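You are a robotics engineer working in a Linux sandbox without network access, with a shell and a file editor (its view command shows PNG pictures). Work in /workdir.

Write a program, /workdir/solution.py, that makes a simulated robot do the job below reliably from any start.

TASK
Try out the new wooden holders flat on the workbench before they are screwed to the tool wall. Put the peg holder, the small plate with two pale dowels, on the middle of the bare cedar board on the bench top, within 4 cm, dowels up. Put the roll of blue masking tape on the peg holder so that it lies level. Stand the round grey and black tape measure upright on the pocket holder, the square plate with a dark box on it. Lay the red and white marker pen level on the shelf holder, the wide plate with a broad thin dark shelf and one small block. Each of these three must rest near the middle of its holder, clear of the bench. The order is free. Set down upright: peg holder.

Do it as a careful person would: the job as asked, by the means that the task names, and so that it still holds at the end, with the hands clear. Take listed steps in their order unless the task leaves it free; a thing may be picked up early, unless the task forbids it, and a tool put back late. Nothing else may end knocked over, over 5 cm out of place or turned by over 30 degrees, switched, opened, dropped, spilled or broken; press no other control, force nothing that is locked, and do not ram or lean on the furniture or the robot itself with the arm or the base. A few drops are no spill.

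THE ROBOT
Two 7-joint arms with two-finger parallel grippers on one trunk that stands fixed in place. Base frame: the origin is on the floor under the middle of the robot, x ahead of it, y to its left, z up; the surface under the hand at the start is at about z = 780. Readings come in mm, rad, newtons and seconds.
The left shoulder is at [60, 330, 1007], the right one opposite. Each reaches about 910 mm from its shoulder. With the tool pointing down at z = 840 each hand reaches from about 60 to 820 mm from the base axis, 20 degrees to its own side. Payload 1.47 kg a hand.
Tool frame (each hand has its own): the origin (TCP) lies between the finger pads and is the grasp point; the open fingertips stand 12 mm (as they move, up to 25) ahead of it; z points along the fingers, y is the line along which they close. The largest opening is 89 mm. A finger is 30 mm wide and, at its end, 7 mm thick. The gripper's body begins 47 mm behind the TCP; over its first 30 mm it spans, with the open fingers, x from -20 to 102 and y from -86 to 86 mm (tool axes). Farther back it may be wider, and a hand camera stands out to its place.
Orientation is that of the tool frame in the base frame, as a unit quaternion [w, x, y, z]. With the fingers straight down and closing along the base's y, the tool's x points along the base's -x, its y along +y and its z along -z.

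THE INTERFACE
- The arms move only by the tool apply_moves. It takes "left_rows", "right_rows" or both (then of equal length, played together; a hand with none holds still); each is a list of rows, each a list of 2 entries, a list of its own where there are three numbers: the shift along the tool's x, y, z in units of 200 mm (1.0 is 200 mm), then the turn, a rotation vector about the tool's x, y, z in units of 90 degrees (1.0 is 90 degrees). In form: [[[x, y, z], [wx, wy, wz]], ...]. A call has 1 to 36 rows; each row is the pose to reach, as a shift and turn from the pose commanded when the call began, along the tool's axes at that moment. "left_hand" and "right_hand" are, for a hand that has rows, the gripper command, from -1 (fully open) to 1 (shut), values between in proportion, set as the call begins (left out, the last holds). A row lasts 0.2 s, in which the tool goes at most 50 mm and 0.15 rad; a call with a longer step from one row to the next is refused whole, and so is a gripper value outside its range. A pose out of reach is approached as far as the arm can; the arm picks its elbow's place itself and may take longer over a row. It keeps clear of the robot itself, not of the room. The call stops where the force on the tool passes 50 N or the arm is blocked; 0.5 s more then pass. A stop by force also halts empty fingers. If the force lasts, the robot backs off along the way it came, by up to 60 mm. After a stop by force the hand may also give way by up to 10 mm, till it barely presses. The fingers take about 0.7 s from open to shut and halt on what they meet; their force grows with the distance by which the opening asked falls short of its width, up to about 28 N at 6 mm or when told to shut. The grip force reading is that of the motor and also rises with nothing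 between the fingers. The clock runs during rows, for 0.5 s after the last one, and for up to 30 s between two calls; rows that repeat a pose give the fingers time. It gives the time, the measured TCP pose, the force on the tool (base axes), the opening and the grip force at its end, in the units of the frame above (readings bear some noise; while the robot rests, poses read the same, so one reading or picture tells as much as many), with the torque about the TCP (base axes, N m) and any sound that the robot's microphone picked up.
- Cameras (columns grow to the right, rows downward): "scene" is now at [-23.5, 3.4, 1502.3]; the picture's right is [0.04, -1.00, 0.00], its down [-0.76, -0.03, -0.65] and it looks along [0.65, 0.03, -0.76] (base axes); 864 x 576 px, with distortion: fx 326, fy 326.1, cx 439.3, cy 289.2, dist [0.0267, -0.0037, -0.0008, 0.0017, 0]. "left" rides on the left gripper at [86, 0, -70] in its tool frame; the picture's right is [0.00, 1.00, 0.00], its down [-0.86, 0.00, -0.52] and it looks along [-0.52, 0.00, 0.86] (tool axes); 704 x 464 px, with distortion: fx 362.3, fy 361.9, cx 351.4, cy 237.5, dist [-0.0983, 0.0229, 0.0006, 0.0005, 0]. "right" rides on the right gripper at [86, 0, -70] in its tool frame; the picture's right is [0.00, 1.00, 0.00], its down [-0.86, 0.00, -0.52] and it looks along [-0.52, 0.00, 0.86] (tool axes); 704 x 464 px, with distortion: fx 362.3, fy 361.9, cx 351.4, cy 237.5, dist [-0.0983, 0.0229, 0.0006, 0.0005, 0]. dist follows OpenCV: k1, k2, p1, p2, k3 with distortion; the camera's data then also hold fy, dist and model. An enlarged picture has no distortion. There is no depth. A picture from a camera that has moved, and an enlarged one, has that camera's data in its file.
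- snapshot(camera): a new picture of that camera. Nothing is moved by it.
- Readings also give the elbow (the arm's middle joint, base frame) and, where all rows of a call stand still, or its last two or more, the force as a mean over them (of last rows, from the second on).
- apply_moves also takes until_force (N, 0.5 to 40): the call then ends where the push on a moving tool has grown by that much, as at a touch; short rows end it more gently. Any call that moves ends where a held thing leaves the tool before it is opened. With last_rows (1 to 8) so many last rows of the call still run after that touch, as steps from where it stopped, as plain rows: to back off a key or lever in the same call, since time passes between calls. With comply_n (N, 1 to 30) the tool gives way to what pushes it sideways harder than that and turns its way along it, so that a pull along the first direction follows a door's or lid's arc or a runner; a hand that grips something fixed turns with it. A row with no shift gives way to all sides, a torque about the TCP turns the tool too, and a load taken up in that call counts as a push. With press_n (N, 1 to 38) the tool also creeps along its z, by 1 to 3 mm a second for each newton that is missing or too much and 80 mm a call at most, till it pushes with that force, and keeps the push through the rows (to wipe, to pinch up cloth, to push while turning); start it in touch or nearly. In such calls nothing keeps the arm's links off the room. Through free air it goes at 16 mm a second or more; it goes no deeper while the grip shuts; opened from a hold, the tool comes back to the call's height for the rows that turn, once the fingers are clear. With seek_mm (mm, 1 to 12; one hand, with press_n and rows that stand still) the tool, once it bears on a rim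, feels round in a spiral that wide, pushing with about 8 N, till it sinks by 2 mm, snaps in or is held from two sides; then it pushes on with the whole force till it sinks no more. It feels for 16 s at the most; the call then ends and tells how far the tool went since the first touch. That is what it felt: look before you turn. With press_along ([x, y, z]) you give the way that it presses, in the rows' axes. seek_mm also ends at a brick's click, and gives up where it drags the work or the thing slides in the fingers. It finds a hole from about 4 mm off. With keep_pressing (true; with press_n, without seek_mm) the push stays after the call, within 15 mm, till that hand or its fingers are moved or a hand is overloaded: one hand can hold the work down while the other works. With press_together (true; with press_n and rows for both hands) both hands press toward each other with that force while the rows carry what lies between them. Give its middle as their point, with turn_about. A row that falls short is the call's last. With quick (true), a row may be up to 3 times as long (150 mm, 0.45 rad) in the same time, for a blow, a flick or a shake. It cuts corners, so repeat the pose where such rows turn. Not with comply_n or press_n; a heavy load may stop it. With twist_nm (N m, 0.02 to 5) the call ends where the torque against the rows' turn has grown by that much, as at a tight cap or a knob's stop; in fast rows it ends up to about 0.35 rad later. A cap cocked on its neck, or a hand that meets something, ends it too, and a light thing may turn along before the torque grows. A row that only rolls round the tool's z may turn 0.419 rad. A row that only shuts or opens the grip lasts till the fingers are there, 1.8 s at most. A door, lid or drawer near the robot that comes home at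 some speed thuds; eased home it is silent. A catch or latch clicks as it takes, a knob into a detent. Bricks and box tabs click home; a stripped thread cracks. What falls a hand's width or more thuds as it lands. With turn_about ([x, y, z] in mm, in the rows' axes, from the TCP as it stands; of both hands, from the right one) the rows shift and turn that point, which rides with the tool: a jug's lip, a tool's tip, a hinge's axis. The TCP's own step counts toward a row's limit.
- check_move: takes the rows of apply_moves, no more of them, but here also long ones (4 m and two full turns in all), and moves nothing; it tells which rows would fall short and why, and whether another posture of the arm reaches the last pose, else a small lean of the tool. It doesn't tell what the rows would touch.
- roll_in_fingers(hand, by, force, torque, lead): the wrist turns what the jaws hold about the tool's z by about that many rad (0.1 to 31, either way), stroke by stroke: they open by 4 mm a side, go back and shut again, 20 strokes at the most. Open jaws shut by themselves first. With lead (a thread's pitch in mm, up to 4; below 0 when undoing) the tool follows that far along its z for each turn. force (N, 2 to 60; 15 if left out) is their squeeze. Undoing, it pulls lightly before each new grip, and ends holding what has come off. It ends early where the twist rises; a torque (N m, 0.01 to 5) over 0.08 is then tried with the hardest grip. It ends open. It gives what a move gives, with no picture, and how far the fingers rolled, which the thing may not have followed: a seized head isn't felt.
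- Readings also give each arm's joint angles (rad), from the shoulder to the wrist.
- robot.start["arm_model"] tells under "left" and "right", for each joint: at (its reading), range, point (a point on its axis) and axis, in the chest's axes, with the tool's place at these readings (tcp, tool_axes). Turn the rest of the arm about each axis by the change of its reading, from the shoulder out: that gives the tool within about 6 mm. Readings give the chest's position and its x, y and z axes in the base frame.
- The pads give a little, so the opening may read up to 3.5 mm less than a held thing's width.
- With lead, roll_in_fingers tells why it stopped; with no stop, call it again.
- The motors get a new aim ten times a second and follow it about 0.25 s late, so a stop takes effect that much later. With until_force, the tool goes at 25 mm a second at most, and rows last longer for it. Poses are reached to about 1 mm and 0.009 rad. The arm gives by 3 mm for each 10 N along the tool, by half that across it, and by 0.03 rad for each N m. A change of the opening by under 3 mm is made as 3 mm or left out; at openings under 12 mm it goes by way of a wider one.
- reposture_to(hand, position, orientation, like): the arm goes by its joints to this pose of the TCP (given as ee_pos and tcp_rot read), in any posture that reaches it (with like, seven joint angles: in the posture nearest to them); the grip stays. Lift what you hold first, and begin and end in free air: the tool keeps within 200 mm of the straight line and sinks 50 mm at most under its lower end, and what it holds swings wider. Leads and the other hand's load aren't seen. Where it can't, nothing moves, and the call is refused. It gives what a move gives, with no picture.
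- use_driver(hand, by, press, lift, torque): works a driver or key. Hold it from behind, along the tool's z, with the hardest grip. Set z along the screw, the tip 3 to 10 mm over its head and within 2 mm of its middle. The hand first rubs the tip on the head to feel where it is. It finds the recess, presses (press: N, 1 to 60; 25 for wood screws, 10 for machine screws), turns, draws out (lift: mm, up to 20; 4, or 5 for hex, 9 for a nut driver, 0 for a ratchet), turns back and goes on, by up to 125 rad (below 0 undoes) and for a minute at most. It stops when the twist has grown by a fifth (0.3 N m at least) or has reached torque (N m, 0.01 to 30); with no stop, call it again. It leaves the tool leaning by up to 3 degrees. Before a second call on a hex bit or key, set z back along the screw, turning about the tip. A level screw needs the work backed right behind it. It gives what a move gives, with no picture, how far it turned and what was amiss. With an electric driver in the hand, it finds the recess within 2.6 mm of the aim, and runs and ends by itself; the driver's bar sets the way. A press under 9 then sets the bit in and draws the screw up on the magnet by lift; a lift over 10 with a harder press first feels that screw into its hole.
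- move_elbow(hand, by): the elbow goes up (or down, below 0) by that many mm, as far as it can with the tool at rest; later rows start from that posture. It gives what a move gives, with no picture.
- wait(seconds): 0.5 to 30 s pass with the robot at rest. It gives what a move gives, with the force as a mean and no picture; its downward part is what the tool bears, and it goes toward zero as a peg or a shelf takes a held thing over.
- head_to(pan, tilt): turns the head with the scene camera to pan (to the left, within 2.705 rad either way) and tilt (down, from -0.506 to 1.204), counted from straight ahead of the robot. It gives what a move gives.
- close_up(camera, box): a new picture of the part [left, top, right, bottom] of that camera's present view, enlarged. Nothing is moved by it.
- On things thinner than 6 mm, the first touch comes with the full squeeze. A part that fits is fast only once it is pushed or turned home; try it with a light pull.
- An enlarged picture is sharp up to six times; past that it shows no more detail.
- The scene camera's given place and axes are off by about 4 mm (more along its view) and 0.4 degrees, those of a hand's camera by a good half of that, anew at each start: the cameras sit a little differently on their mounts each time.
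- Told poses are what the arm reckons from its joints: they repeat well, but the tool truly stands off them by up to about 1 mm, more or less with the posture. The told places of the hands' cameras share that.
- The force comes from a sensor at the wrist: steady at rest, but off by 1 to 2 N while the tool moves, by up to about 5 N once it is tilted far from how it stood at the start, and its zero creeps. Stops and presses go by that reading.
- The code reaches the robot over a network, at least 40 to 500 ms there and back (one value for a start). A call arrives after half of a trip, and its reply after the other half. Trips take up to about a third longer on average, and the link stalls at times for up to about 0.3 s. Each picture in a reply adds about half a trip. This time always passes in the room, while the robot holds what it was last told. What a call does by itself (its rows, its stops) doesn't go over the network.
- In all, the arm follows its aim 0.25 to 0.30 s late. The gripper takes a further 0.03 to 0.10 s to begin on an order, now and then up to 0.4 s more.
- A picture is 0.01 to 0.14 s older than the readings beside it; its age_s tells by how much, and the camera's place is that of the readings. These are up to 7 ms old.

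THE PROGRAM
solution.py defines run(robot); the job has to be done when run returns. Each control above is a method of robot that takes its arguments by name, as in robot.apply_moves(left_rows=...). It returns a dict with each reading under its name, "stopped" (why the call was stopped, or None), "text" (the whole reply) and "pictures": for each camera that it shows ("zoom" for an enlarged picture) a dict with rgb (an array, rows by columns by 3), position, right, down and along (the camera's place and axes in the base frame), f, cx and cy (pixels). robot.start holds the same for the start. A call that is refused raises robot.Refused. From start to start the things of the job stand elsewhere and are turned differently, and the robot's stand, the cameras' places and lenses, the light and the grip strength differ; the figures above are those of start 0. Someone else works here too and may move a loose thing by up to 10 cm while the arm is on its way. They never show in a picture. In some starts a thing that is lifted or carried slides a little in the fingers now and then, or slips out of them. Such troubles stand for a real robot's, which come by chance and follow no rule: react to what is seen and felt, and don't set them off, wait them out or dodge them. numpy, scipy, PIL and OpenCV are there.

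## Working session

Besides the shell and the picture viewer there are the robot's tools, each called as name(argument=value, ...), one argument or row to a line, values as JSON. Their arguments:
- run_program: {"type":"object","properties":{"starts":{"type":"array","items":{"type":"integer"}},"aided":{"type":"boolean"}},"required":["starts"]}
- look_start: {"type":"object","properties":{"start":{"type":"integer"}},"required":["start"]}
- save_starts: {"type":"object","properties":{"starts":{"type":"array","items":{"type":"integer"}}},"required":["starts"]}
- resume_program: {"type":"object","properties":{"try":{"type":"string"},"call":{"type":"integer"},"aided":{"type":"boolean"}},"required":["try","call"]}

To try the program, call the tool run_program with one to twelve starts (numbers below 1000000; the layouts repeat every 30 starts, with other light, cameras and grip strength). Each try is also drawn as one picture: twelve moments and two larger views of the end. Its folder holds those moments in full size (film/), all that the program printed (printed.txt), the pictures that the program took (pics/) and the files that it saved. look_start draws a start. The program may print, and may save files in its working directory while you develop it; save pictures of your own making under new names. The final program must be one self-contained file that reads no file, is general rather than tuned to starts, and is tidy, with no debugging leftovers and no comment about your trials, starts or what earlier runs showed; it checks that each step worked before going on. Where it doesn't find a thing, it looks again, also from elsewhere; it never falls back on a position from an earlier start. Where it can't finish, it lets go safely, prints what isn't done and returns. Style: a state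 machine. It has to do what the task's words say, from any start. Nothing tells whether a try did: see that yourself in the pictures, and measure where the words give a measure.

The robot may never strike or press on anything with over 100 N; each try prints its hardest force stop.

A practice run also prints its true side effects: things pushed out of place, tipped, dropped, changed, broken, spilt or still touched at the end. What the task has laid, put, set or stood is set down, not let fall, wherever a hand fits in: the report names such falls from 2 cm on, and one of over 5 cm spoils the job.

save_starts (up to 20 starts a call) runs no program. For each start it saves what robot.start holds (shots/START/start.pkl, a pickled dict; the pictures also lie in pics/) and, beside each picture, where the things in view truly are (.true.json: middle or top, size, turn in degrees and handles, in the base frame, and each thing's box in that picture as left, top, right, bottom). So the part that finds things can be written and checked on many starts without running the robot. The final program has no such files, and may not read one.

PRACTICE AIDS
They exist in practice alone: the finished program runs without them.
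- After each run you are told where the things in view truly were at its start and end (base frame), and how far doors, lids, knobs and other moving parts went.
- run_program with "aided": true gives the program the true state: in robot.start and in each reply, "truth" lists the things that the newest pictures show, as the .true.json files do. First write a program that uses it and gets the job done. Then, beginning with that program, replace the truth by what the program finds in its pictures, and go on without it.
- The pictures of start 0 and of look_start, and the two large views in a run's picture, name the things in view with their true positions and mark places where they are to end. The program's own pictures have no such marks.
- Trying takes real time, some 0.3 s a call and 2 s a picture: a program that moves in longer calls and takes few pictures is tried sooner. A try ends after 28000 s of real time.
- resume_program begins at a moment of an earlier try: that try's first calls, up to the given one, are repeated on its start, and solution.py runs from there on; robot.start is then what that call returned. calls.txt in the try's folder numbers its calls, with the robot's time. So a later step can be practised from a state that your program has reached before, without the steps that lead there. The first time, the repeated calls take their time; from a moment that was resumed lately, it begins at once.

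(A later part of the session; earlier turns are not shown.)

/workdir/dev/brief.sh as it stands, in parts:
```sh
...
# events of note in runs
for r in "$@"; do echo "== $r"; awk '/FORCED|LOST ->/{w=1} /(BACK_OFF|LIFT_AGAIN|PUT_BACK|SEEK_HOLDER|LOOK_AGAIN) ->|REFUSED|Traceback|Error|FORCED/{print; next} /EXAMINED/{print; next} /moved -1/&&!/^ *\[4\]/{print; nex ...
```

run_program(
  starts=[33,13,8,35,37,39,40,42],
  aided=true,
)

```text
start 33: the program ran to its end; ended at 418 s after 117 calls; force stops 0; side effects: tape measure tipped; tape measure on the floor; tape measure was dropped, not set down; picture: runs/015_start33/film.png
truly, at the start (base frame, mm): peg holder middle [453.0, 248.0, 826.0], turned -10.0 degrees; cedar offcut middle [559.0, 20.0, 788.0], turned -77.0 degrees; masking tape middle [373.0, 100.0, 792.0], turned -90.0 degrees; tape measure middle [339.0, -42.0, 813.0], turned -96.0 degrees; pocket holder middle [488.0, -275.0, 818.0], turned 156.0 degrees; marker pen middle [742.0, 71.0, 789.0], turned 12.0 degrees; shelf holder middle [668.0, 323.0, 823.0], turned 41.0 degrees; wood screw middle [386.0, 259.0, 809.0], turned -10.0 degrees; wood screw middle [520.0, 236.0, 809.0], turned 27.0 degrees; clamp screw middle [626.0, -197.0, 793.0], turned to -0.0 degrees (shut 0.0, open 360.0)
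truly, at the end (base frame, mm): peg holder middle [453.0, 248.0, 826.0], turned -10.0 degrees; cedar offcut middle [559.0, 20.0, 788.0], turned -77.0 degrees; masking tape middle [373.0, 100.0, 792.0], turned -90.0 degrees; pocket holder middle [487.0, -274.0, 818.0], turned 156.0 degrees; marker pen middle [742.0, 71.0, 789.0], turned 12.0 degrees; shelf holder middle [668.0, 323.0, 823.0], turned 41.0 degrees; pencil middle [450.0, -480.0, 784.0], turned -90.0 degrees; wood screw middle [386.0, 259.0, 809.0], turned -10.0 degrees
truly, parts that move: clamp screw turns from 0 (shut) to 360 (open) degrees: -0 at the start, -0 to -0 on the way, -0 at the end; right bench drawer slides from 0 (shut) to 360 (open) mm: 0 at the start, 0 to 0 on the way, 0 at the end; clamp pad slides from -18 (shut) to 120 (open) mm: -0 at the start, -0 to -0 on the way, -0 at the end; left bench drawer slides from 0 (shut) to 360 (open) mm: 0 at the start, 0 to 0 on the way, 0 at the end; direction switch slides from 5 (shut) to -5 (open) mm: 5 at the start, 5 to 5 on the way, 5 at the end; driver bit turns from 0 (shut) to 360 (open) degrees: 0 at the start, 0 to 0 on the way, 0 at the end; driver trigger slides from 0 (shut) to 8 (open) mm: -0 at the start, -0 to -0 on the way, -0 at the end; left release button of pack 1 slides from 0 (shut) to 2 (open) mm: -0 at the start, -0 to -0 on the way, -0 at the end
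Not done: the marker pen is not on the shelf holder; no way was found to put it there.
Not done: the tape measure is not on the pocket holder; the tape measure was not found.
Not done: the peg holder is not on the cedar board; no way was found to put it there.
Not done: the masking tape is not on the peg holder; no way was found to put it there.

start 13: the program ran to its end; ended at 1292 s after 449 calls; force stops 0; side effects: tape measure tipped; picture: runs/015_start13/film.png
truly, at the start (base frame, mm): peg holder middle [440.0, 172.0, 826.0], turned -146.0 degrees; cedar offcut middle [640.0, -25.0, 788.0], turned -90.0 degrees; masking tape middle [422.0, 20.0, 792.0], turned 2.0 degrees; tape measure middle [465.0, -147.0, 813.0], turned -122.0 degrees; pocket holder middle [459.0, -287.0, 818.0], turned -93.0 degrees; marker pen middle [822.0, -71.0, 789.0], turned -149.0 degrees; shelf holder middle [526.0, 384.0, 823.0], turned 109.0 degrees; wood screw middle [384.0, 134.0, 809.0], turned -109.0 degrees; wood screw middle [496.0, 210.0, 809.0], turned -146.0 degrees; wood screw middle [464.0, 363.0, 809.0], turned 109.0 degrees; wood screw middle [543.0, 390.0, 809.0], turned 146.0 degrees
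truly, at the end (base frame, mm): peg holder middle [440.0, 172.0, 826.0], turned -146.0 degrees; cedar offcut middle [640.0, -25.0, 788.0], turned -90.0 degrees; masking tape middle [422.0, 20.0, 792.0], turned 2.0 degrees; tape measure middle [492.0, -97.0, 814.0], turned 33.0 degrees; pocket holder middle [459.0, -287.0, 818.0], turned -93.0 degrees; marker pen middle [822.0, -71.0, 789.0], turned -149.0 degrees; shelf holder middle [526.0, 384.0, 823.0], turned 109.0 degrees; wood screw middle [464.0, 363.0, 809.0], turned 109.0 degrees; pencil middle [500.0, -530.0, 784.0], turned -90.0 degrees
truly, parts that move: clamp screw turns from 0 (shut) to 360 (open) degrees: -0 at the start, -0 to -0 on the way, -0 at the end; right bench drawer slides from 0 (shut) to 360 (open) mm: 0 at the start, 0 to 0 on the way, 0 at the end; clamp pad slides from -18 (shut) to 120 (open) mm: -0 at the start, -0 to -0 on the way, -0 at the end; left bench drawer slides from 0 (shut) to 360 (open) mm: 0 at the start, 0 to 0 on the way, 0 at the end; direction switch slides from 5 (shut) to -5 (open) mm: 5 at the start, 5 to 5 on the way, 5 at the end
Not done: the marker pen is not on the shelf holder; no way was found to put it there.
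Not done: the tape measure is not on the pocket holder; no way was found to put it there.
Not done: the peg holder is not on the cedar board; no way was found to put it there.
Not done: the masking tape is not on the peg holder; no way was found to put it there.

start 8: the program ran to its end; ended at 179 s after 50 calls; force stops 0; side effects: tape measure tipped; tape measure was dropped, not set down; tape measure was let fall 10 cm into its place; picture: runs/015_start8/film.png
truly, at the start (base frame, mm): peg holder middle [370.0, 102.0, 826.0], turned 176.0 degrees; cedar offcut middle [607.0, -101.0, 788.0], turned -87.0 degrees; masking tape middle [365.0, -29.0, 792.0], turned -17.0 degrees; tape measure middle [400.0, -156.0, 813.0], turned 148.0 degrees; pocket holder middle [381.0, -352.0, 818.0], turned 32.0 degrees; marker pen middle [689.0, 101.0, 789.0], turned 165.0 degrees; shelf holder middle [490.0, 312.0, 823.0], turned -51.0 degrees; wood screw middle [302.0, 107.0, 809.0], turned -147.0 degrees; wood screw middle [438.0, 97.0, 809.0], turned 176.0 degrees; wood screw middle [476.0, 301.0, 809.0], turned -14.0 degrees
truly, at the end (base frame, mm): peg holder middle [370.0, 102.0, 826.0], turned 176.0 degrees; cedar offcut middle [607.0, -101.0, 788.0], turned -87.0 degrees; masking tape middle [359.0, -24.0, 792.0], turned -16.0 degrees; tape measure middle [441.0, -50.0, 814.0], turned -139.0 degrees; pocket holder middle [381.0, -352.0, 818.0], turned 32.0 degrees; marker pen middle [689.0, 101.0, 789.0], turned 165.0 degrees; shelf holder middle [490.0, 312.0, 823.0], turned -51.0 degrees; pencil middle [451.0, -580.0, 784.0], turned -90.0 degrees; wood screw middle [476.0, 301.0, 809.0], turned -14.0 degrees
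truly, parts that move: clamp screw turns from 0 (shut) to 360 (open) degrees: -0 at the start, -0 to -0 on the way, -0 at the end; right bench drawer slides from 0 (shut) to 360 (open) mm: 0 at the start, 0 to 0 on the way, 0 at the end; clamp pad slides from -18 (shut) to 120 (open) mm: -0 at the start, -0 to -0 on the way, -0 at the end; left bench drawer slides from 0 (shut) to 360 (open) mm: 0 at the start, 0 to 0 on the way, 0 at the end
Not done: the marker pen is not on the shelf holder; no way was found to put it there.
Not done: the tape measure is not on the pocket holder; no way was found to put it there.
Not done: the peg holder is not on the cedar board; no way was found to put it there.
Not done: the masking tape is not on the peg holder; no way was found to put it there.

start 35: the program ran to its end; ended at 332 s after 70 calls; force stops 0; side effects: tape measure tipped; tape measure on the floor; tape measure was dropped, not set down; picture: runs/015_start35/film.png
truly, at the start (base frame, mm): peg holder middle [420.0, 325.0, 826.0], turned 165.0 degrees; cedar offcut middle [625.0, 99.0, 788.0], turned -80.0 degrees; masking tape middle [439.0, 164.0, 792.0], turned -145.0 degrees; tape measure middle [413.0, 16.0, 813.0], turned -175.0 degrees; pocket holder middle [486.0, -274.0, 818.0], turned 42.0 degrees; marker pen middle [815.0, 340.0, 789.0], turned 106.0 degrees; shelf holder middle [690.0, 425.0, 823.0], turned -180.0 degrees; wood screw middle [354.0, 342.0, 809.0], turned -158.0 degrees; wood screw middle [486.0, 308.0, 809.0], turned 165.0 degrees; clamp screw middle [703.0, -159.0, 793.0], turned to -0.0 degrees (shut 0.0, open 360.0)
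truly, at the end (base frame, mm): peg holder middle [420.0, 325.0, 826.0], turned 165.0 degrees; cedar offcut middle [625.0, 99.0, 788.0], turned -80.0 degrees; masking tape middle [439.0, 164.0, 792.0], turned -145.0 degrees; tape measure middle [292.0, -213.0, 16.0], turned -126.0 degrees; pocket holder middle [487.0, -276.0, 818.0], turned 42.0 degrees; marker pen middle [815.0, 340.0, 789.0], turned 106.0 degrees; shelf holder middle [690.0, 425.0, 823.0], turned -180.0 degrees; wood screw middle [354.0, 342.0, 809.0], turned -158.0 degrees; pencil middle [500.0, -480.0, 784.0], turned -90.0 degrees; wood screw middle [486.0, 308.0, 809.0], turned 165.0 degrees
truly, parts that move: clamp screw turns from 0 (shut) to 360 (open) degrees: -0 at the start, -0 to -0 on the way, -0 at the end; right bench drawer slides from 0 (shut) to 360 (open) mm: 0 at the start, 0 to 0 on the way, 0 at the end; left bench drawer slides from 0 (shut) to 360 (open) mm: 0 at the start, 0 to 0 on the way, 0 at the end; clamp pad slides from -18 (shut) to 120 (open) mm: -0 at the start, -0 to -0 on the way, -0 at the end; direction switch slides from 5 (shut) to -5 (open) mm: 5 at the start, 5 to 5 on the way, 5 at the end; driver bit turns from 0 (shut) to 360 (open) degrees: 0 at the start, 0 to 0 on the way, 0 at the end; driver trigger slides from 0 (shut) to 8 (open) mm: -0 at the start, -0 to -0 on the way, -0 at the end
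Not done: the marker pen is not on the shelf holder; no way was found to put it there.
Not done: the tape measure is not on the pocket holder; the tape measure was not found.
Not done: the peg holder is not on the cedar board; no way was found to put it there.
Not done: the masking tape is not on the peg holder; no way was found to put it there.

start 37: the program ran to its end; ended at 75 s after 34 calls; force stops 0; side effects: none; picture: runs/015_start37/film.png
truly, at the start (base frame, mm): peg holder middle [424.0, 204.0, 826.0], turned -97.0 degrees; cedar offcut middle [645.0, -15.0, 788.0], turned -95.0 degrees; masking tape middle [468.0, 2.0, 792.0], turned -99.0 degrees; tape measure middle [404.0, -123.0, 813.0], turned 4.0 degrees; pocket holder middle [512.0, -346.0, 818.0], turned -102.0 degrees; marker pen middle [828.0, -27.0, 789.0], turned -96.0 degrees; shelf holder middle [549.0, 442.0, 823.0], turned 100.0 degrees; wood screw middle [416.0, 136.0, 809.0], turned -60.0 degrees; wood screw middle [433.0, 271.0, 809.0], turned -97.0 degrees; wood screw middle [484.0, 431.0, 809.0], turned 100.0 degrees
truly, at the end (base frame, mm): peg holder middle [424.0, 204.0, 826.0], turned -97.0 degrees; cedar offcut middle [645.0, -15.0, 788.0], turned -95.0 degrees; masking tape middle [468.0, 2.0, 792.0], turned -99.0 degrees; tape measure middle [504.0, -333.0, 889.0], turned 76.0 degrees; pocket holder middle [512.0, -346.0, 818.0], turned -102.0 degrees; marker pen middle [828.0, -27.0, 789.0], turned -96.0 degrees; shelf holder middle [549.0, 442.0, 823.0], turned 100.0 degrees; wood screw middle [484.0, 431.0, 809.0], turned 100.0 degrees; pencil middle [500.0, -530.0, 784.0], turned -90.0 degrees; wood screw middle [433.0,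 271.0, 809.0], turned -97.0 degrees
truly, parts that move: clamp screw turns from 0 (shut) to 360 (open) degrees: -0 at the start, -0 to -0 on the way, -0 at the end; right bench drawer slides from 0 (shut) to 360 (open) mm: 0 at the start, 0 to 0 on the way, 0 at the end; clamp pad slides from -18 (shut) to 120 (open) mm: -0 at the start, -0 to -0 on the way, -0 at the end; direction switch slides from 5 (shut) to -5 (open) mm: 5 at the start, 5 to 5 on the way, 5 at the end; driver bit turns from 0 (shut) to 360 (open) degrees: 0 at the start, 0 to 0 on the way, 0 at the end
Not done: the marker pen is not on the shelf holder; no way was found to put it there.
Not done: the peg holder is not on the cedar board; no way was found to put it there.
Not done: the masking tape is not on the peg holder; no way was found to put it there.

start 39: the program ran to its end; ended at 131 s after 50 calls; force stops 0; side effects: none; picture: runs/015_start39/film.png
truly, at the start (base frame, mm): peg holder middle [425.0, 235.0, 826.0], turned -70.0 degrees; cedar offcut middle [597.0, -33.0, 788.0], turned 102.0 degrees; masking tape middle [409.0, 50.0, 792.0], turned -90.0 degrees; tape measure middle [438.0, -119.0, 813.0], turned -1.0 degrees; pocket holder middle [478.0, -290.0, 818.0], turned -5.0 degrees; marker pen middle [800.0, 244.0, 789.0], turned -78.0 degrees; shelf holder middle [625.0, 304.0, 823.0], turned 113.0 degrees; wood screw middle [448.0, 171.0, 809.0], turned -33.0 degrees; wood screw middle [402.0, 299.0, 809.0], turned -70.0 degrees; wood screw middle [564.0, 278.0, 809.0], turned 113.0 degrees; clamp screw middle [662.0, -247.0, 793.0], turned to -0.0 degrees (shut 0.0, open 360.0); left bench drawer middle [575.0, 272.0, 645.0],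 slid to 0.0 (shut 0.0, open 360.0)
truly, at the end (base frame, mm): peg holder middle [425.0, 235.0, 826.0], turned -70.0 degrees; cedar offcut middle [597.0, -33.0, 788.0], turned 102.0 degrees; masking tape middle [409.0, 50.0, 792.0], turned -90.0 degrees; tape measure middle [477.0, -302.0, 889.0], turned -6.0 degrees; pocket holder middle [478.0, -290.0, 818.0], turned -5.0 degrees; marker pen middle [800.0, 244.0, 789.0], turned -78.0 degrees; shelf holder middle [625.0, 304.0, 823.0], turned 113.0 degrees; wood screw middle [402.0, 299.0, 809.0], turned -70.0 degrees; pencil middle [500.0, -530.0, 784.0], turned -90.0 degrees
truly, parts that move: clamp screw turns from 0 (shut) to 360 (open) degrees: -0 at the start, -0 to -0 on the way, -0 at the end; left bench drawer slides from 0 (shut) to 360 (open) mm: 0 at the start, 0 to 0 on the way, 0 at the end; right bench drawer slides from 0 (shut) to 360 (open) mm: 0 at the start, 0 to 0 on the way, 0 at the end; clamp pad slides from -18 (shut) to 120 (open) mm: -0 at the start, -0 to -0 on the way, -0 at the end; direction switch slides from 5 (shut) to -5 (open) mm: 5 at the start, 5 to 5 on the way, 5 at the end; driver bit turns from 0 (shut) to 360 (open) degrees: 0 at the start, 0 to 0 on the way, 0 at the end
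Not done: the marker pen is not on the shelf holder; no way was found to put it there.
Not done: the peg holder is not on the cedar board; no way was found to put it there.
Not done: the masking tape is not on the peg holder; no way was found to put it there.

start 40: the program ran to its end; ended at 134 s after 49 calls; force stops 0; side effects: none; picture: runs/015_start40/film.png
truly, at the start (base frame, mm): peg holder middle [325.0, 204.0, 826.0], turned 116.0 degrees; cedar offcut middle [565.0, -50.0, 788.0], turned -84.0 degrees; masking tape middle [385.0, 35.0, 792.0], turned -174.0 degrees; tape measure middle [338.0, -112.0, 813.0], turned 11.0 degrees; pocket holder middle [376.0, -324.0, 818.0], turned -28.0 degrees; marker pen middle [766.0, -41.0, 789.0], turned -16.0 degrees; shelf holder middle [587.0, 304.0, 823.0], turned 126.0 degrees; wood screw middle [354.0, 143.0, 809.0], turned 116.0 degrees; wood screw middle [296.0, 265.0, 809.0], turned 153.0 degrees; wood screw middle [534.0, 265.0, 809.0], turned 126.0 degrees
truly, at the end (base frame, mm): peg holder middle [325.0, 204.0, 826.0], turned 116.0 degrees; cedar offcut middle [565.0, -50.0, 788.0], turned -84.0 degrees; masking tape middle [385.0, 35.0, 792.0], turned -174.0 degrees; tape measure middle [369.0, -336.0, 889.0], turned -28.0 degrees; pocket holder middle [375.0, -325.0, 818.0], turned -28.0 degrees; marker pen middle [766.0, -41.0, 789.0], turned -16.0 degrees; shelf holder middle [587.0, 304.0, 823.0], turned 126.0 degrees; pencil middle [401.0, -580.0, 784.0], turned -90.0 degrees; wood screw middle [296.0, 265.0, 809.0], turned 153.0 degrees
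truly, parts that move: clamp screw turns from 0 (shut) to 360 (open) degrees: -0 at the start, -0 to -0 on the way, -0 at the end; right bench drawer slides from 0 (shut) to 360 (open) mm: 0 at the start, 0 to 0 on the way, 0 at the end; left bench drawer slides from 0 (shut) to 360 (open) mm: 0 at the start, 0 to 0 on the way, 0 at the end; clamp pad slides from -18 (shut) to 120 (open) mm: -0 at the start, -0 to -0 on the way, -0 at the end; direction switch slides from 5 (shut) to -5 (open) mm: 5 at the start, 5 to 5 on the way, 5 at the end
Not done: the marker pen is not on the shelf holder; no way was found to put it there.
Not done: the peg holder is not on the cedar board; no way was found to put it there.
Not done: the masking tape is not on the peg holder; no way was found to put it there.

start 42: the program ran to its end; ended at 1015 s after 296 calls; force stops 0; side effects: tape measure tipped; tape measure was dropped, not set down; tape measure was let fall 9 cm into its place; picture: runs/015_start42/film.png
truly, at the start (base frame, mm): peg holder middle [421.0, 242.0, 826.0], turned -105.0 degrees; cedar offcut middle [579.0, -20.0, 788.0], turned -90.0 degrees; masking tape middle [440.0, 57.0, 792.0], turned 90.0 degrees; tape measure middle [417.0, -114.0, 813.0], turned -128.0 degrees; pocket holder middle [342.0, -305.0, 818.0], turned -153.0 degrees; marker pen middle [770.0, -168.0, 789.0], turned -168.0 degrees; shelf holder middle [685.0, 285.0, 823.0], turned -111.0 degrees; wood screw middle [403.0, 176.0, 809.0], turned -68.0 degrees; wood screw middle [439.0, 308.0, 809.0], turned -105.0 degrees; wood screw middle [668.0, 291.0, 809.0], turned -74.0 degrees; wood screw middle [747.0, 262.0, 809.0], turned -111.0 degrees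; left bench drawer middle [475.0, 222.0, 645.0], slid to 0.0 (shut 0.0, open 360.0)
truly, at the end (base frame, mm): peg holder middle [421.0, 242.0, 826.0], turned -105.0 degrees; cedar offcut middle [581.0, -18.0, 788.0], turned -89.0 degrees; masking tape middle [440.0, 57.0, 792.0], turned 90.0 degrees; tape measure middle [381.0, -135.0, 814.0], turned 12.0 degrees; pocket holder middle [342.0, -305.0, 818.0], turned -153.0 degrees; marker pen middle [770.0, -168.0, 789.0], turned -168.0 degrees; shelf holder middle [685.0, 285.0, 823.0], turned -111.0 degrees; pencil middle [401.0, -580.0, 784.0], turned -90.0 degrees; wood screw middle [439.0, 308.0, 809.0], turned -105.0 degrees
truly, parts that move: left bench drawer slides from 0 (shut) to 360 (open) mm: 0 at the start, 0 to 0 on the way, 0 at the end; clamp screw turns from 0 (shut) to 360 (open) degrees: -0 at the start, -0 to -0 on the way, -0 at the end; right bench drawer slides from 0 (shut) to 360 (open) mm: 0 at the start, 0 to 0 on the way, 0 at the end; clamp pad slides from -18 (shut) to 120 (open) mm: -0 at the start, -0 to -0 on the way, -0 at the end; direction switch slides from 5 (shut) to -5 (open) mm: 5 at the start, 5 to 5 on the way, 5 at the end; driver trigger slides from 0 (shut) to 8 (open) mm: -0 at the start, -0 to -0 on the way, -0 at the end; driver bit turns from 0 (shut) to 360 (open) degrees: 0 at the start, 0 to 0 on the way, 0 at the end
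Not done: the marker pen is not on the shelf holder; no way was found to put it there.
Not done: the tape measure is not on the pocket holder; no way was found to put it there.
Not done: the peg holder is not on the cedar board; no way was found to put it there.
Not done: the masking tape is not on the peg holder; no way was found to put it there.
```

```bash
cd /workdir && for r in 8 13 42; do echo "== $r"; grep "FORCED\|EXAMINED\|CHOOSE ->\|-> LOST\|SEAT\|BACK_OFF ->\|PUT_BACK ->\|LIFT_AGAIN ->\|REFUSED\|fallen" runs/015_start$r/log.txt | sed 's/ cpu [0-9.]*//; s/^ *//; s/ gap.*//; s/tape measure //; s/ top.*//' | cut -c1-150 | head -45; done
```

```text
== 8
[4] t=9 CHOOSE -> APPROACH right cost 0.7 lean 0 skew 0 
[17] t=48 PUT_BACK -> RELEASE tcp [ 402. -154.  848.]
[21] SEAT 0.64/0 moved 2 [ 404. -153.  814.] err [2. 1. 1.] tilt 0/1
[24] t=56 CHOOSE -> LOOK_CLOSER 
[27] EXAMINED 0.64/0 0.64/0 0.30/90 0.55/90 0.55/90 0.41/180 0.41/180 moved 2 [ 403. -155.  814.] err [ 1. -1.  1.] tilt 0/1
[27] t=62 CHOOSE -> APPROACH right cost 1.2 lean 0 skew 0 
FORCED DROP [ 395.8 -269.3  924.9]
[43] t=121 CARRY -> LOST tcp [ 396. -269.  925.]
[46] SEEN far 0.35 fallen 0.56 moved -1 [437. -51. 815.] err [-4. -1.  1.] tilt 90/101
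[46] t=124 CHOOSE -> LOOK_CLOSER 
[49] EXAMINED 0.59/101 0.50/0 0.37/110 0.59/102 0.59/101 0.49/164 0.51/166 moved 5 [442. -49. 814.] err [ 1.  1. -0.] tilt 101/101
[49] t=146 CHOOSE -> FINISH 
== 13
[4] t=9 CHOOSE -> APPROACH right cost 0.4 lean 0 skew 0 
FORCED DROP [ 445.8 -286.2  931.2]
[19] t=54 CARRY -> LOST tcp [ 446. -286.  931.]
[22] SEEN far 0.52 fallen 0.52 moved -1 [518. -32. 814.] err [ 4.  2. -0.] tilt 0/103
[22] t=58 CHOOSE -> LOOK_CLOSER 
[25] EXAMINED 0.42/0 0.43/0 0.33/90 0.54/104 0.54/104 0.46/164 0.45/163 moved 5 [514. -33. 815.] err [-0.  1.  1.] tilt 104/103
[25] t=90 CHOOSE -> APPROACH left cost 12.6 lean 14 skew 0 FETCH
[38] t=143 CARRY -> LOST tcp [511. -38. 877.]
[41] SEEN far 0.51 fallen 0.67 moved -1 [521. -34. 809.] err [ 5. -0. -5.] tilt 160/103
[41] t=147 CHOOSE -> LOOK_CLOSER 
[44] EXAMINED 0.45/163 0.42/0 0.34/90 0.55/106 0.54/104 0.45/164 0.45/164 moved 8 [516. -33. 815.] err [-0.  1.  1.] tilt 106/103
[44] t=175 CHOOSE -> APPROACH left cost 11.5 lean 16 skew 0 FETCH
[67] SEAT 0.59/90 moved 4 [ 458. -101.  815.] err [1. 4. 1.] tilt 90/103
[70] t=246 CHOOSE -> LOOK_CLOSER 
[73] EXAMINED 0.57/104 0.40/0 0.31/90 0.57/105 0.57/105 0.39/180 0.39/180 moved 2 [ 457. -103.  815.] err [-0.  2.  1.] tilt 104/103
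[73] t=251 CHOOSE -> APPROACH left cost 8.0 lean 14 skew 0 FETCH
[91] t=311 LIFT_AGAIN -> CARRY tcp [485. -98. 886.]
[96] t=316 LIFT_AGAIN -> CARRY tcp [ 484. -101.  886.]
[101] t=322 LIFT_AGAIN -> CARRY tcp [ 485. -101.  886.]
[106] t=327 LIFT_AGAIN -> CARRY tcp [ 485. -100.  886.]
[109] t=331 PUT_BACK -> RELEASE tcp [ 461. -110.  870.]
[113] SEAT 0.16/90 moved 0 [ 457. -106.  815.] err [32. 25.  2.] tilt 104/155
[115] t=339 CHOOSE -> LOOK_CLOSER 
[118] EXAMINED 0.43/90 0.37/0 0.33/98 0.52/58 0.42/90 0.59/155 0.59/156 moved 5 [ 426. -129.  813.] err [ 1.  2. -0.] tilt 155/155
[118] t=344 CHOOSE -> APPROACH left cost 9.6 lean 35 skew 0 FETCH
[141] SEAT 0.70/90 moved 6 [492. -97. 815.] err [1. 0. 1.] tilt 90/101
[144] t=416 CHOOSE -> LOOK_CLOSER 
[147] EXAMINED 0.58/100 0.49/0 0.24/90 0.58/99 0.58/99 0.37/180 0.37/180 moved 2 [492. -96. 816.] err [1. 1. 2.] tilt 100/101
[147] t=421 CHOOSE -> APPROACH left cost 7.9 lean 10 skew 0 FETCH
[168] SEAT 0.51/90 moved 9 [493. -94. 815.] err [-1.  2.  1.] tilt 90/101
[171] t=495 CHOOSE -> LOOK_CLOSER 
[174] EXAMINED 0.59/99 0.50/0 0.24/90 0.59/99 0.59/99 0.37/180 0.37/180 moved 2 [496. -94. 816.] err [1. 2. 2.] tilt 99/101
[174] t=502 CHOOSE -> APPROACH left cost 7.9 lean 9 skew 0 FETCH
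[195] SEAT 0.52/90 moved 8 [493. -95. 815.] err [-1.  2.  1.] tilt 90/101
[198] t=576 CHOOSE -> LOOK_CLOSER 
[201] EXAMINED 0.59/99 0.51/0 0.24/90 0.59/100 0.59/100 0.37/180 0.37/180 moved 1 [495. -95. 816.] err [0. 2. 2.] tilt 99/101
[201] t=582 CHOOSE -> APPROACH left cost 7.9 lean 9 skew 0 FETCH
[222] SEAT 0.52/90 moved 8 [493. -94. 815.] err [-2.  2.  1.] tilt 90/101
[225] t=654 CHOOSE -> LOOK_CLOSER 
[228] EXAMINED 0.58/99 0.50/0 0.24/90 0.58/99 0.59/99 0.37/180 0.37/180 moved 2 [495. -94. 816.] err [1. 2. 2.] tilt 99/101
[228] t=659 CHOOSE -> APPROACH left cost 7.9 lean 9 skew 0 FETCH
[249] SEAT 0.53/90 moved 7 [493. -96. 815.] err [-1.  1.  1.] tilt 90/101
[252] t=734 CHOOSE -> LOOK_CLOSER 
[255] EXAMINED 0.59/99 0.49/0 0.30/70 0.58/100 0.59/100 0.37/180 0.37/180 moved 2 [495. -96. 816.] err [1. 1. 2.] tilt 99/101
[255] t=740 CHOOSE -> APPROACH left cost 7.9 lean 9 skew 0 FETCH
== 42
[4] t=10 CHOOSE -> APPROACH right cost 0.4 lean 0 skew 0 
[14] t=48 GRIP -> LOST tcp [ 417. -110.  900.]
[17] t=53 CHOOSE -> LOOK_CLOSER 
[20] EXAMINED 0.56/0 0.56/0 0.32/90 0.51/97 0.50/99 0.41/90 0.30/180 moved 6 [ 415. -107.  814.] err [-2.  3.  1.] tilt 0/1
[20] t=62 CHOOSE -> APPROACH right cost 0.5 lean 0 skew 0 
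[32] t=113 CARRY -> LOST tcp [ 372. -214.  926.]
[35] t=118 CHOOSE -> LOOK_CLOSER 
[38] EXAMINED 0.57/0 0.58/0 0.32/90 0.51/100 0.51/100 0.42/90 0.40/141 moved 6 [ 414. -164.  814.] err [-2.  3.  1.] tilt 0/1
[38] t=127 CHOOSE -> APPROACH right cost 0.4 lean 0 skew 0 
FORCED DROP [ 337.4 -295.3  932.2]
[53] t=182 CARRY -> LOST tcp [ 337. -295.  932.]
[56] SEEN far 0.48 fallen 0.74 moved -1 [ 486. -178.  813.] err [ 1. -1. -0.] tilt 154/151
[56] t=185 CHOOSE -> LOOK_CLOSER 
[59] EXAMINED 0.60/154 0.39/0 0.31/91 0.42/90 0.59/152 0.59/152 0.60/152 moved 2 [ 486. -177.  814.] err [1. 0. 1.] tilt 154/151
[59] t=212 CHOOSE -> APPROACH right cost 9.9 lean 19 skew 0 FETCH
[81] SEAT 0.66/90 moved 5 [413. -74. 815.] err [-2.  2.  1.] tilt 90/101
[84] t=282 CHOOSE -> LOOK_CLOSER 
[87] EXAMINED 0.51/90 0.54/0 0.34/109 0.51/90 0.61/101 0.41/180 0.41/180 moved 2 [416. -76. 814.] err [ 1.  0. -0.] tilt 0/101
[87] t=288 CHOOSE -> APPROACH right cost 0.4 lean 0 skew 0 
[96] t=335 BACK_OFF -> SURVEY tcp [409. -75. 922.]
[99] t=339 CHOOSE -> LOOK_CLOSER 
[102] EXAMINED 0.54/0 0.54/0 0.42/78 0.52/90 0.52/90 0.41/180 0.41/180 moved 1 [416. -76. 814.] err [ 1.  0. -0.] tilt 0/101
[102] t=345 CHOOSE -> APPROACH right cost 0.4 lean 0 skew 0 
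[111] t=392 BACK_OFF -> SURVEY tcp [412. -74. 922.]
[114] t=395 CHOOSE -> LOOK_CLOSER 
[117] EXAMINED 0.54/0 0.55/0 0.36/77 0.52/90 0.52/90 0.41/180 0.42/180 moved 1 [416. -76. 814.] err [ 1. -0. -0.] tilt 0/101
[117] t=401 CHOOSE -> APPROACH right cost 0.4 lean 0 skew 0 
[126] t=450 BACK_OFF -> SURVEY tcp [413. -74. 922.]
[129] t=453 CHOOSE -> LOOK_CLOSER 
[132] EXAMINED 0.55/0 0.55/0 0.33/73 0.61/99 0.61/102 0.41/180 0.41/180 moved 1 [416. -76. 814.] err [ 1. -0. -0.] tilt 0/101
[132] t=459 CHOOSE -> APPROACH right cost 0.4 lean 0 skew 0 
[139] t=503 BACK_OFF -> SURVEY tcp [412. -75. 922.]
[142] t=507 CHOOSE -> LOOK_CLOSER 
[145] EXAMINED 0.54/0 0.54/0 0.34/77 0.52/90 0.52/90 0.41/180 0.41/180 moved 2 [416. -76. 814.] err [ 1.  0. -0.] tilt 0/101
[145] t=512 CHOOSE -> APPROACH right cost 0.4 lean 0 skew 0 
[154] t=559 BACK_OFF -> SURVEY tcp [412. -74. 922.]
[157] t=563 CHOOSE -> LOOK_CLOSER 
[160] EXAMINED 0.54/0 0.54/0 0.35/76 0.62/102 0.61/102 0.41/180 0.41/180 moved 1 [416. -76. 814.] err [ 1. -0. -0.] tilt 0/101
[160] t=568 CHOOSE -> APPROACH right cost 0.4 lean 0 skew 0 
[167] t=612 BACK_OFF -> SURVEY tcp [412. -73. 922.]
[170] t=616 CHOOSE -> LOOK_CLOSER 
[173] EXAMINED 0.54/0 0.54/0 0.33/120 0.60/99 0.61/101 0.40/180 0.41/180 moved 1 [416. -76. 814.] err [ 1.  0. -0.] tilt 0/101
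[173] t=621 CHOOSE -> APPROACH right cost 0.4 lean 0 skew 0 
[182] t=671 BACK_OFF -> SURVEY tcp [411. -74. 921.]
[185] t=675 CHOOSE -> LOOK_CLOSER 
```

```bash
cd /workdir && sed -n '/^\[73\] .*CHOOSE/,/^\[113\]/p' runs/015_start13/log.txt | cut -c1-165 | head -50; sed -n '/^\[87\] .*CHOOSE/,/^\[96\]/p' runs/015_start42/log.txt | cut -c1-165; for r in 33 35 37 39 40; do echo "== $r"; grep "FORCED\|EXAMINED\|CHOOSE -> A\|-> LOST\|SEAT\|BACK_OFF ->\|PUT_BACK ->\|LIFT_AGAIN ->\|REFUSED\|fallen" runs/015_start$r/log.txt | sed 's/ cpu [0-9.]*//; s/^ *//; s/ gap.*//; s/tape measure //; s/ top.*//' | cut -c1-130 | head -14; done
```

```text
[73] t=251 cpu 33.2 LOOK_CLOSER -> CHOOSE 
[73] t=251 cpu 1.4 CHOOSE -> APPROACH tape measure left cost 8.0 lean 14 skew 0 FETCH
[76] t=290 cpu 0.0 APPROACH -> AIM tcp [ 432. -114.  982.] gap 63.6 place [ 488. -100.  813.]
     [78] tape measure SEEN near 0.53 v1.00 far 0.55 moved 2 [ 458. -105.  815.] err [1. 0. 1.] tilt 104/103 top [771.0, 857.0]
[78] t=291 cpu 1.5 AIM -> AIM tcp [ 433. -112.  920.] gap 63.6 place [ 488. -100.  813.]
     [80] tape measure SEEN near 0.44 v1.00 far 0.46 moved 1 [ 457. -105.  815.] err [-0.  0.  1.] tilt 104/103 top [771.0, 857.0]
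[80] t=296 cpu 1.1 AIM -> AIM tcp [ 450. -108.  852.] gap 63.6 place [ 488. -100.  813.]
     [82] tape measure SEEN near 0.48 v0.52 far 0.21 moved 3 [ 457. -101.  815.] err [-0.  4.  1.] tilt 104/103 top [771.0, 857.0]
[82] t=300 cpu 0.8 AIM -> GRIP tcp [ 458. -105.  813.] gap 63.6 place [ 488. -100.  813.]
[84] t=305 cpu 0.0 GRIP -> CARRY tcp [ 457. -104.  857.] gap 32.0 place [ 488. -100.  813.]
     [85] held 0.42 change [ 4.5  1.4 -5.8] 0deg err [ 4.  2. -5.] tilt 105/103 top [815.0, 901.0]
[86] t=307 cpu 0.4 CARRY -> CARRY tcp [ 484. -103.  867.] gap 32.3 place [ 485. -101.  820.]
     [87] held 0.24 change [-14.1  -7.6 -42.2] 1deg err [9. 5. 5.] tilt 89/146 top [767.0, 863.0] ERRBIG
[88] t=308 cpu 0.4 CARRY -> LOWER tcp [ 485. -100.  866.] gap 32.0 place [ 485. -101.  820.]
     [89] stopped: stopped in row 3 (left hand): the force on the tool changed by as much as was asked; the commanded pose now li
     [90] held 0.24 change [ -9.9  -2.  -47.5] 1deg err [15. 12. -1.] tilt 90/144 top [767.0, 864.0] ERRBIG
[90] t=310 cpu 0.2 LOWER -> LIFT_AGAIN tcp [485. -99. 866.] gap 32.0 place [ 485. -101.  820.]
[91] t=311 cpu 0.0 LIFT_AGAIN -> CARRY tcp [485. -98. 886.] gap 32.0 place [ 485. -101.  820.]
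     [92] held 0.23 change [ -9.6  -1.5 -48.9] 1deg err [15. 13. -3.] tilt 90/144 top [787.0, 884.0] ERRBIG
[93] t=313 cpu 0.5 CARRY -> LOWER tcp [ 485. -101.  885.] gap 32.0 place [ 485. -101.  820.]
     [94] stopped: stopped in row 7 (left hand): the force on the tool changed by as much as was asked; the commanded pose now li
     [95] held 0.23 change [ -9.7  -2.3 -47. ] 1deg err [15. 12. -1.] tilt 90/144 top [767.0, 864.0] ERRBIG
[95] t=315 cpu 0.3 LOWER -> LIFT_AGAIN tcp [ 485. -102.  866.] gap 32.0 place [ 485. -101.  820.]
[96] t=316 cpu 0.0 LIFT_AGAIN -> CARRY tcp [ 484. -101.  886.] gap 32.0 place [ 485. -101.  820.]
     [97] held 0.22 change [-10.1  -2.4 -47.2] 1deg err [14. 12. -1.] tilt 90/144 top [787.0, 884.0] ERRBIG
[98] t=318 cpu 0.4 CARRY -> LOWER tcp [ 485. -101.  885.] gap 32.0 place [ 485. -101.  820.]
     [99] stopped: stopped in row 7 (left hand): the force on the tool changed by as much as was asked; the commanded pose now li
     [100] held 0.25 change [ -9.   -1.5 -47.8] 2deg err [16. 13. -2.] tilt 90/143 top [767.0, 864.0] ERRBIG
[100] t=320 cpu 0.2 LOWER -> LIFT_AGAIN tcp [ 485. -101.  865.] gap 32.0 place [ 485. -101.  820.]
[101] t=322 cpu 0.0 LIFT_AGAIN -> CARRY tcp [ 485. -101.  886.] gap 32.0 place [ 485. -101.  820.]
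     [102] held 0.23 change [-10.3  -2.1 -48.4] 1deg err [15. 12. -3.] tilt 90/143 top [787.0, 884.0] ERRBIG
[103] t=324 cpu 0.4 CARRY -> LOWER tcp [ 484. -101.  886.] gap 32.0 place [ 485. -101.  820.]
     [104] stopped: stopped in row 7 (left hand): the force on the tool changed by as much as was asked; the commanded pose now li
     [105] held 0.24 change [-10.   -2.1 -47.9] 1deg err [15. 12. -3.] tilt 89/143 top [767.0, 864.0] ERRBIG
[105] t=326 cpu 0.3 LOWER -> LIFT_AGAIN tcp [ 485. -101.  865.] gap 32.0 place [ 485. -101.  820.]
[106] t=327 cpu 0.0 LIFT_AGAIN -> CARRY tcp [ 485. -100.  886.] gap 32.0 place [ 485. -101.  820.]
     [107] held 0.20 change [ -9.4  -2.2 -48. ] 1deg err [15. 12. -3.] tilt 89/143 top [787.0, 884.0] ERRBIG
[107] t=327 cpu 0.5 CARRY -> PUT_BACK tcp [ 485. -100.  886.] gap 32.0 place [ 485. -101.  820.]
     [109] stopped: stopped in row 3 (left hand): the force on the tool changed by as much as was asked; the commanded pose now li
[109] t=331 cpu 0.0 PUT_BACK -> RELEASE tcp [ 461. -110.  870.] gap 32.0 place [ 485. -101.  820.]
     [113] tape measure SEAT 0.16/90 moved 0 [ 457. -106.  815.] err [32. 25.  2.] tilt 104/155 top [767.0, 859.0] ERRBIG
[113] t=336 cpu 0.5 RELEASE -> SURVEY tcp [ 434. -119.  975.] gap 43.5 place [ 485. -101.  820.]
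[87] t=288 cpu 27.2 LOOK_CLOSER -> CHOOSE 
[87] t=288 cpu 0.5 CHOOSE -> APPROACH tape measure right cost 0.4 lean 0 skew 0 
[89] t=320 cpu 0.0 APPROACH -> AIM tcp [416. -76. 978.] gap 63.9 place [ 338. -294.  887.]
     [91] tape measure SEEN near 0.48 v1.00 far 0.42 moved 4 [412. -74. 814.] err [-3.  2. -0.] tilt 0/101 top [772.0, 856.0]
[91] t=321 cpu 2.1 AIM -> AIM tcp [416. -76. 922.] gap 63.9 place [ 338. -294.  887.]
     [93] tape measure SEEN near 0.32 v1.00 far 0.35 moved 3 [409. -75. 814.] err [-6.  1. -0.] tilt 0/101 top [772.0, 856.0]
[93] t=328 cpu 1.2 AIM -> AIM tcp [413. -73. 850.] gap 63.9 place [ 338. -294.  887.]
     [95] tape measure GONE near 0.27 v0.61 far 0.17 moved 0 [409. -75. 814.] err [-6.  1. -0.] tilt 0/101 top [772.0, 856.0]
[95] t=331 cpu 0.7 AIM -> BACK_OFF tcp [409. -74. 812.] gap 63.9 place [ 338. -294.  887.]
[96] t=335 cpu 0.0 BACK_OFF -> SURVEY tcp [409. -75. 922.] gap 63.9 place [ 338. -294.  887.]
== 33
[4] t=10 CHOOSE -> APPROACH right cost 0.9 lean 0 skew 0 
FORCED DROP [ 443.7 -190.8  926.7]
[19] t=58 CARRY -> LOST tcp [ 444. -191.  927.]
[25] EXAMINED 0.54/0 0.54/0 0.32/59 0.44/90 0.41/90 0.36/180 0.38/180 moved 5 [ 419. -161.  813.] err [-3. -1.  1.] tilt 0/1
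[25] t=71 CHOOSE -> APPROACH right cost 0.3 lean 0 skew 0 
FORCED DROP [ 493.2 -263.   932.8]
[41] t=131 CARRY -> LOST tcp [ 493. -263.  933.]
[47] EXAMINED 0.54/0 0.54/0 0.31/65 0.45/90 0.45/90 0.45/90 0.41/157 moved 6 [ 448. -240.  890.] err [-4. -1.  1.] tilt 0/1
[47] t=147 CHOOSE -> APPROACH right cost 0.4 lean 0 skew 0 
FORCED DROP [ 486.6 -258.9  933.2]
[63] t=204 LIFT_AGAIN -> CARRY tcp [ 486. -260.  953.]
[85] t=245 PUT_BACK -> RELEASE tcp [ 450. -240.  933.]
[89] SEAT 0.00/0 moved 0 [ 450. -241.  890.] err [ 51. 513. 874.] tilt 0/90
[91] GONE near 0.00 v1.00 far 0.27 fallen 0.37 moved 0 [ 450. -241.  890.] err [ 51. 513. 874.] tilt 0/90
== 35
[4] t=10 CHOOSE -> APPROACH right cost 0.6 lean 0 skew 0 
FORCED DROP [ 489.9 -263.3  932.8]
[19] t=63 CARRY -> LOST tcp [ 490. -263.  933.]
[22] SEEN far 0.34 fallen 0.62 moved -1 [ 454. -135.  798.] err [-1.  2.  2.] tilt 90/90
[25] EXAMINED 0.58/90 0.33/9 0.58/90 0.34/112 0.32/127 0.58/90 0.32/146 moved 3 [ 457. -134.  798.] err [2. 3. 2.] tilt 90/90
[25] t=98 CHOOSE -> APPROACH right cost 8.2 lean 55 skew 0 
FORCED DROP [ 488.3 -251.7  938.8]
[41] t=162 CARRY -> LOST tcp [ 488. -252.  939.]
[44] GONE far 0.26 fallen 0.32 moved -1  
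[47] GONE far 0.13 fallen 0.17 moved -1  
[50] GONE far 0.27 fallen 0.33 moved -1  
[53] GONE far 0.36 fallen 0.37 moved -1  
[56] GONE far 0.21 fallen 0.23 moved -1  
[60] GONE far 0.19 fallen 0.30 moved -1  
== 37
[4] t=10 CHOOSE -> APPROACH right cost 0.9 lean 0 skew 0 
FORCED DROP [ 490.2 -328.4  927.3]
[20] t=55 LIFT_AGAIN -> CARRY tcp [ 490. -328.  947.]
[32] SEAT 0.63/0 moved 11 [ 504. -336.  890.] err [ 0. -3.  1.] tilt 0/1
== 39
[4] t=9 CHOOSE -> APPROACH right cost 0.2 lean 0 skew 0 
FORCED DROP [ 472.7 -277.6  926.8]
[19] t=50 CARRY -> LOST tcp [ 473. -278.  927.]
[25] EXAMINED 0.58/0 0.58/0 0.32/104 0.51/90 0.51/90 0.46/138 0.39/180 moved 2 [ 447. -236.  830.] err [-0.  0.  1.] tilt 0/1
[25] t=62 CHOOSE -> APPROACH left cost 6.0 lean 35 skew 0 
[48] SEAT 0.53/0 moved 3 [ 477. -299.  890.] err [-0.  3.  1.] tilt 0/1
== 40
[4] t=9 CHOOSE -> APPROACH right cost 0.5 lean 0 skew 0 
FORCED DROP [ 366.6 -310.8  927. ]
[19] t=52 CARRY -> LOST tcp [ 367. -311.  927.]
[25] EXAMINED 0.64/0 0.64/0 0.27/90 0.56/90 0.56/90 0.52/136 0.42/180 moved 1 [ 395. -271.  829.] err [-1.  0.  1.] tilt 0/1
[25] t=64 CHOOSE -> APPROACH left cost 6.0 lean 35 skew 0 
[47] SEAT 0.55/0 moved 2 [ 371. -333.  890.] err [2. 3. 1.] tilt 0/1
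```

```bash
cd /workdir && sed -n '/^\[56\]/,/^\[89\]/p' runs/015_start33/log.txt | sed 's/ cpu [0-9.]*//; s/ place.*//' | cut -c1-150 | head -40; sed -n '/^\[14\]/,/^\[32\]/p' runs/015_start37/log.txt | sed 's/ cpu [0-9.]*//; s/ place.*//' | cut -c1-150
```

```text
[14] t=46 GRIP -> CARRY tcp [ 403. -128.  856.] gap 32.0
     [15] held 0.43 change [ 1.1 -2.   5.5] 1deg err [-0. -3.  6.] tilt 0/0 top [824.0, 892.0]
FORCED DROP tape measure [ 490.2 -328.4  927.3]
[19] t=54 CARRY -> LIFT_AGAIN tcp [ 490. -328.  927.] gap 32.0
[20] t=55 LIFT_AGAIN -> CARRY tcp [ 490. -328.  947.] gap 32.0
     [21] held 0.38 change [ -2.8   4.  -57. ] 2deg err [ -7. -14. -12.] tilt 1/0 top [876.0, 943.0] ERRBIG
[22] t=57 CARRY -> CARRY tcp [ 502. -348.  984.] gap 32.0
     [23] held 0.39 change [-0.6  0.2  0.3] 1deg err [ -6. -14. -11.] tilt 2/1 top [911.0, 980.0] ERRBIG
     [23] pocket holder SEEN near 0.54 v0.85 far 0.54 moved 2 [ 512. -349.  780.] err [ 0. -3.  0.] tilt 0/0 top [780.0, 856.0]
[24] t=59 CARRY -> LOWER tcp [ 500. -348.  984.] gap 32.0
     [26] held 0.45 change [1.7 3.3 2.8] 1deg err [ -5. -11.  -8.] tilt 0/2 top [883.0, 953.0] ERRBIG
[26] t=61 LOWER -> TOUCH_DOWN tcp [ 500. -348.  957.] gap 32.0
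     [27] stopped: stopped in row 26 (right hand): the force on the tool changed by as much as was asked; the commanded pose now 
     [28] held 0.70 change [3.4 7.5 7.1] 2deg err [-1. -4. -1.] tilt 2/1 top [856.0, 925.0]
[28] t=67 TOUCH_DOWN -> RELEASE tcp [ 499. -349.  929.] gap 32.0
     [32] tape measure SEAT 0.63/0 moved 11 [ 504. -336.  890.] err [ 0. -3.  1.] tilt 0/1 top [856.0, 923.0]
[32] t=72 RELEASE -> SURVEY tcp [ 499. -344. 1039.] gap 43.6
```

```bash
cd /workdir && awk '/FORCED DROP/{n++} n>=3' runs/015_start33/log.txt | sed 's/ cpu [0-9.]*//; s/ place.*//' | cut -c1-150 | head -36
```

```text
FORCED DROP tape measure [ 486.6 -258.9  933.2]
[62] t=202 CARRY -> LIFT_AGAIN tcp [ 487. -259.  933.] gap 32.9
[63] t=204 LIFT_AGAIN -> CARRY tcp [ 486. -260.  953.] gap 32.0
     [64] held 0.23 change [ -5.6   6.4 -59.2] 2deg err [ 16.  -8. -12.] tilt 2/3 top [873.0, 944.0] ERRBIG
     [64] pocket holder GONE near 0.25 v0.83 far 0.25 moved 0 [ 486. -276.  780.] err [-1. -1. -0.] tilt 0/0 top [780.0, 856.0]
[64] t=204 CARRY -> SEEK_HOLDER tcp [ 486. -260.  953.] gap 32.0
     [66] held 0.24 change [ -5.    6.2 -59.6] 2deg err [ 17.  -8. -13.] tilt 2/3 top [1002.0, 1073.0] ERRBIG
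     [66] pocket holder GONE near 0.11 v0.89 far 0.00 moved 0 [ 486. -276.  780.] err [-1. -1. -0.] tilt 0/0 top [780.0, 856.0]
     [67] pocket holder SEEN near 0.64 v1.00 moved 3 [ 489. -278.  780.] err [ 2. -3. -0.] tilt 0/0 top [780.0, 856.0]
[67] t=207 SEEK_HOLDER -> CARRY tcp [ 486. -259. 1082.] gap 32.0
     [68] held 0.23 change [ -5.4   6.4 -59. ] 3deg err [ 16.  -8. -13.] tilt 2/3 top [1002.0, 1073.0] ERRBIG
     [68] pocket holder GONE near 0.11 v0.88 far 0.00 moved 0 [ 489. -278.  780.] err [ 2. -3. -0.] tilt 0/0 top [780.0, 856.0]
[68] t=207 CARRY -> SEEK_HOLDER tcp [ 486. -259. 1082.] gap 32.0
     [70] held 0.23 change [ -5.2   5.3 -53.9] 3deg err [16. -9. -7.] tilt 3/3 top [1132.0, 1203.0] ERRBIG
     [70] pocket holder GONE near 0.14 v1.00 far 0.14 moved 0 [ 489. -278.  780.] err [ 2. -3. -0.] tilt 0/0 top [780.0, 856.0]
     [71] pocket holder SEEN near 0.64 v1.00 moved 0 [ 489. -278.  780.] err [ 2. -3. -0.] tilt 0/0 top [780.0, 856.0]
[71] t=211 SEEK_HOLDER -> CARRY tcp [ 486. -259. 1212.] gap 32.0
     [72] held 0.22 change [ -5.1   5.5 -54.2] 2deg err [16. -9. -8.] tilt 2/3 top [1132.0, 1203.0] ERRBIG
     [72] pocket holder GONE near 0.14 v1.00 far 0.14 moved 0 [ 489. -278.  780.] err [ 2. -3. -0.] tilt 0/0 top [780.0, 856.0]
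[72] t=211 CARRY -> SEEK_HOLDER tcp [ 486. -259. 1212.] gap 32.0
     [74] held 0.23 change [ -4.6   6.  -59.8] 3deg err [ 17.  -9. -13.] tilt 2/3 top [1263.0, 1334.0] ERRBIG
     [74] pocket holder SEEN near 0.48 v0.83 far 0.48 moved 6 [ 483. -278.  780.] err [-4. -3. -0.] tilt 0/0 top [780.0, 856.0]
[74] t=218 SEEK_HOLDER -> CARRY tcp [ 200. -306. 1343.] gap 32.0
     [75] held 0.23 change [ -4.8   5.8 -59.6] 2deg err [ 17.  -9. -13.] tilt 2/3 top [1263.0, 1334.0] ERRBIG
[76] t=223 CARRY -> CARRY tcp [ 490. -265. 1200.] gap 32.0
     [77] held 0.24 change [ -5.3   4.5 -54.1] 3deg err [18. -7. -7.] tilt 2/3 top [1120.0, 1191.0] ERRBIG
     [77] pocket holder GONE near 0.18 v1.00 far 0.18 moved 0 [ 483. -278.  780.] err [-4. -3. -0.] tilt 0/0 top [780.0, 856.0]
[77] t=223 CARRY -> SEEK_HOLDER tcp [ 490. -265. 1200.] gap 32.0
     [79] held 0.23 change [ -5.6   5.2 -60. ] 2deg err [ 18.  -7. -13.] tilt 2/3 top [1250.0, 1321.0] ERRBIG
     [79] pocket holder GONE near 0.18 v0.86 far 0.19 moved 0 [ 483. -278.  780.] err [-4. -3. -0.] tilt 0/0 top [780.0, 856.0]
     [80] pocket holder SEEN near 0.63 v1.00 moved 6 [ 489. -278.  780.] err [ 2. -3. -0.] tilt 0/0 top [780.0, 856.0]
[80] t=227 SEEK_HOLDER -> CARRY tcp [ 262. -300. 1330.] gap 32.0
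     [81] held 0.17 change [-0.   1.   1.5] 3deg err [ 23. -11.  49.] tilt 3/3 top [1250.0, 1321.0] ERRBIG
[81] t=227 CARRY -> PUT_BACK tcp [ 262. -300. 1330.] gap 32.0
     [85] stopped: stopped in row 2 (right hand): the force on the tool changed by as much as was asked; the commanded pose now l
[85] t=245 PUT_BACK -> RELEASE tcp [ 450. -240.  933.] gap 32.0
```

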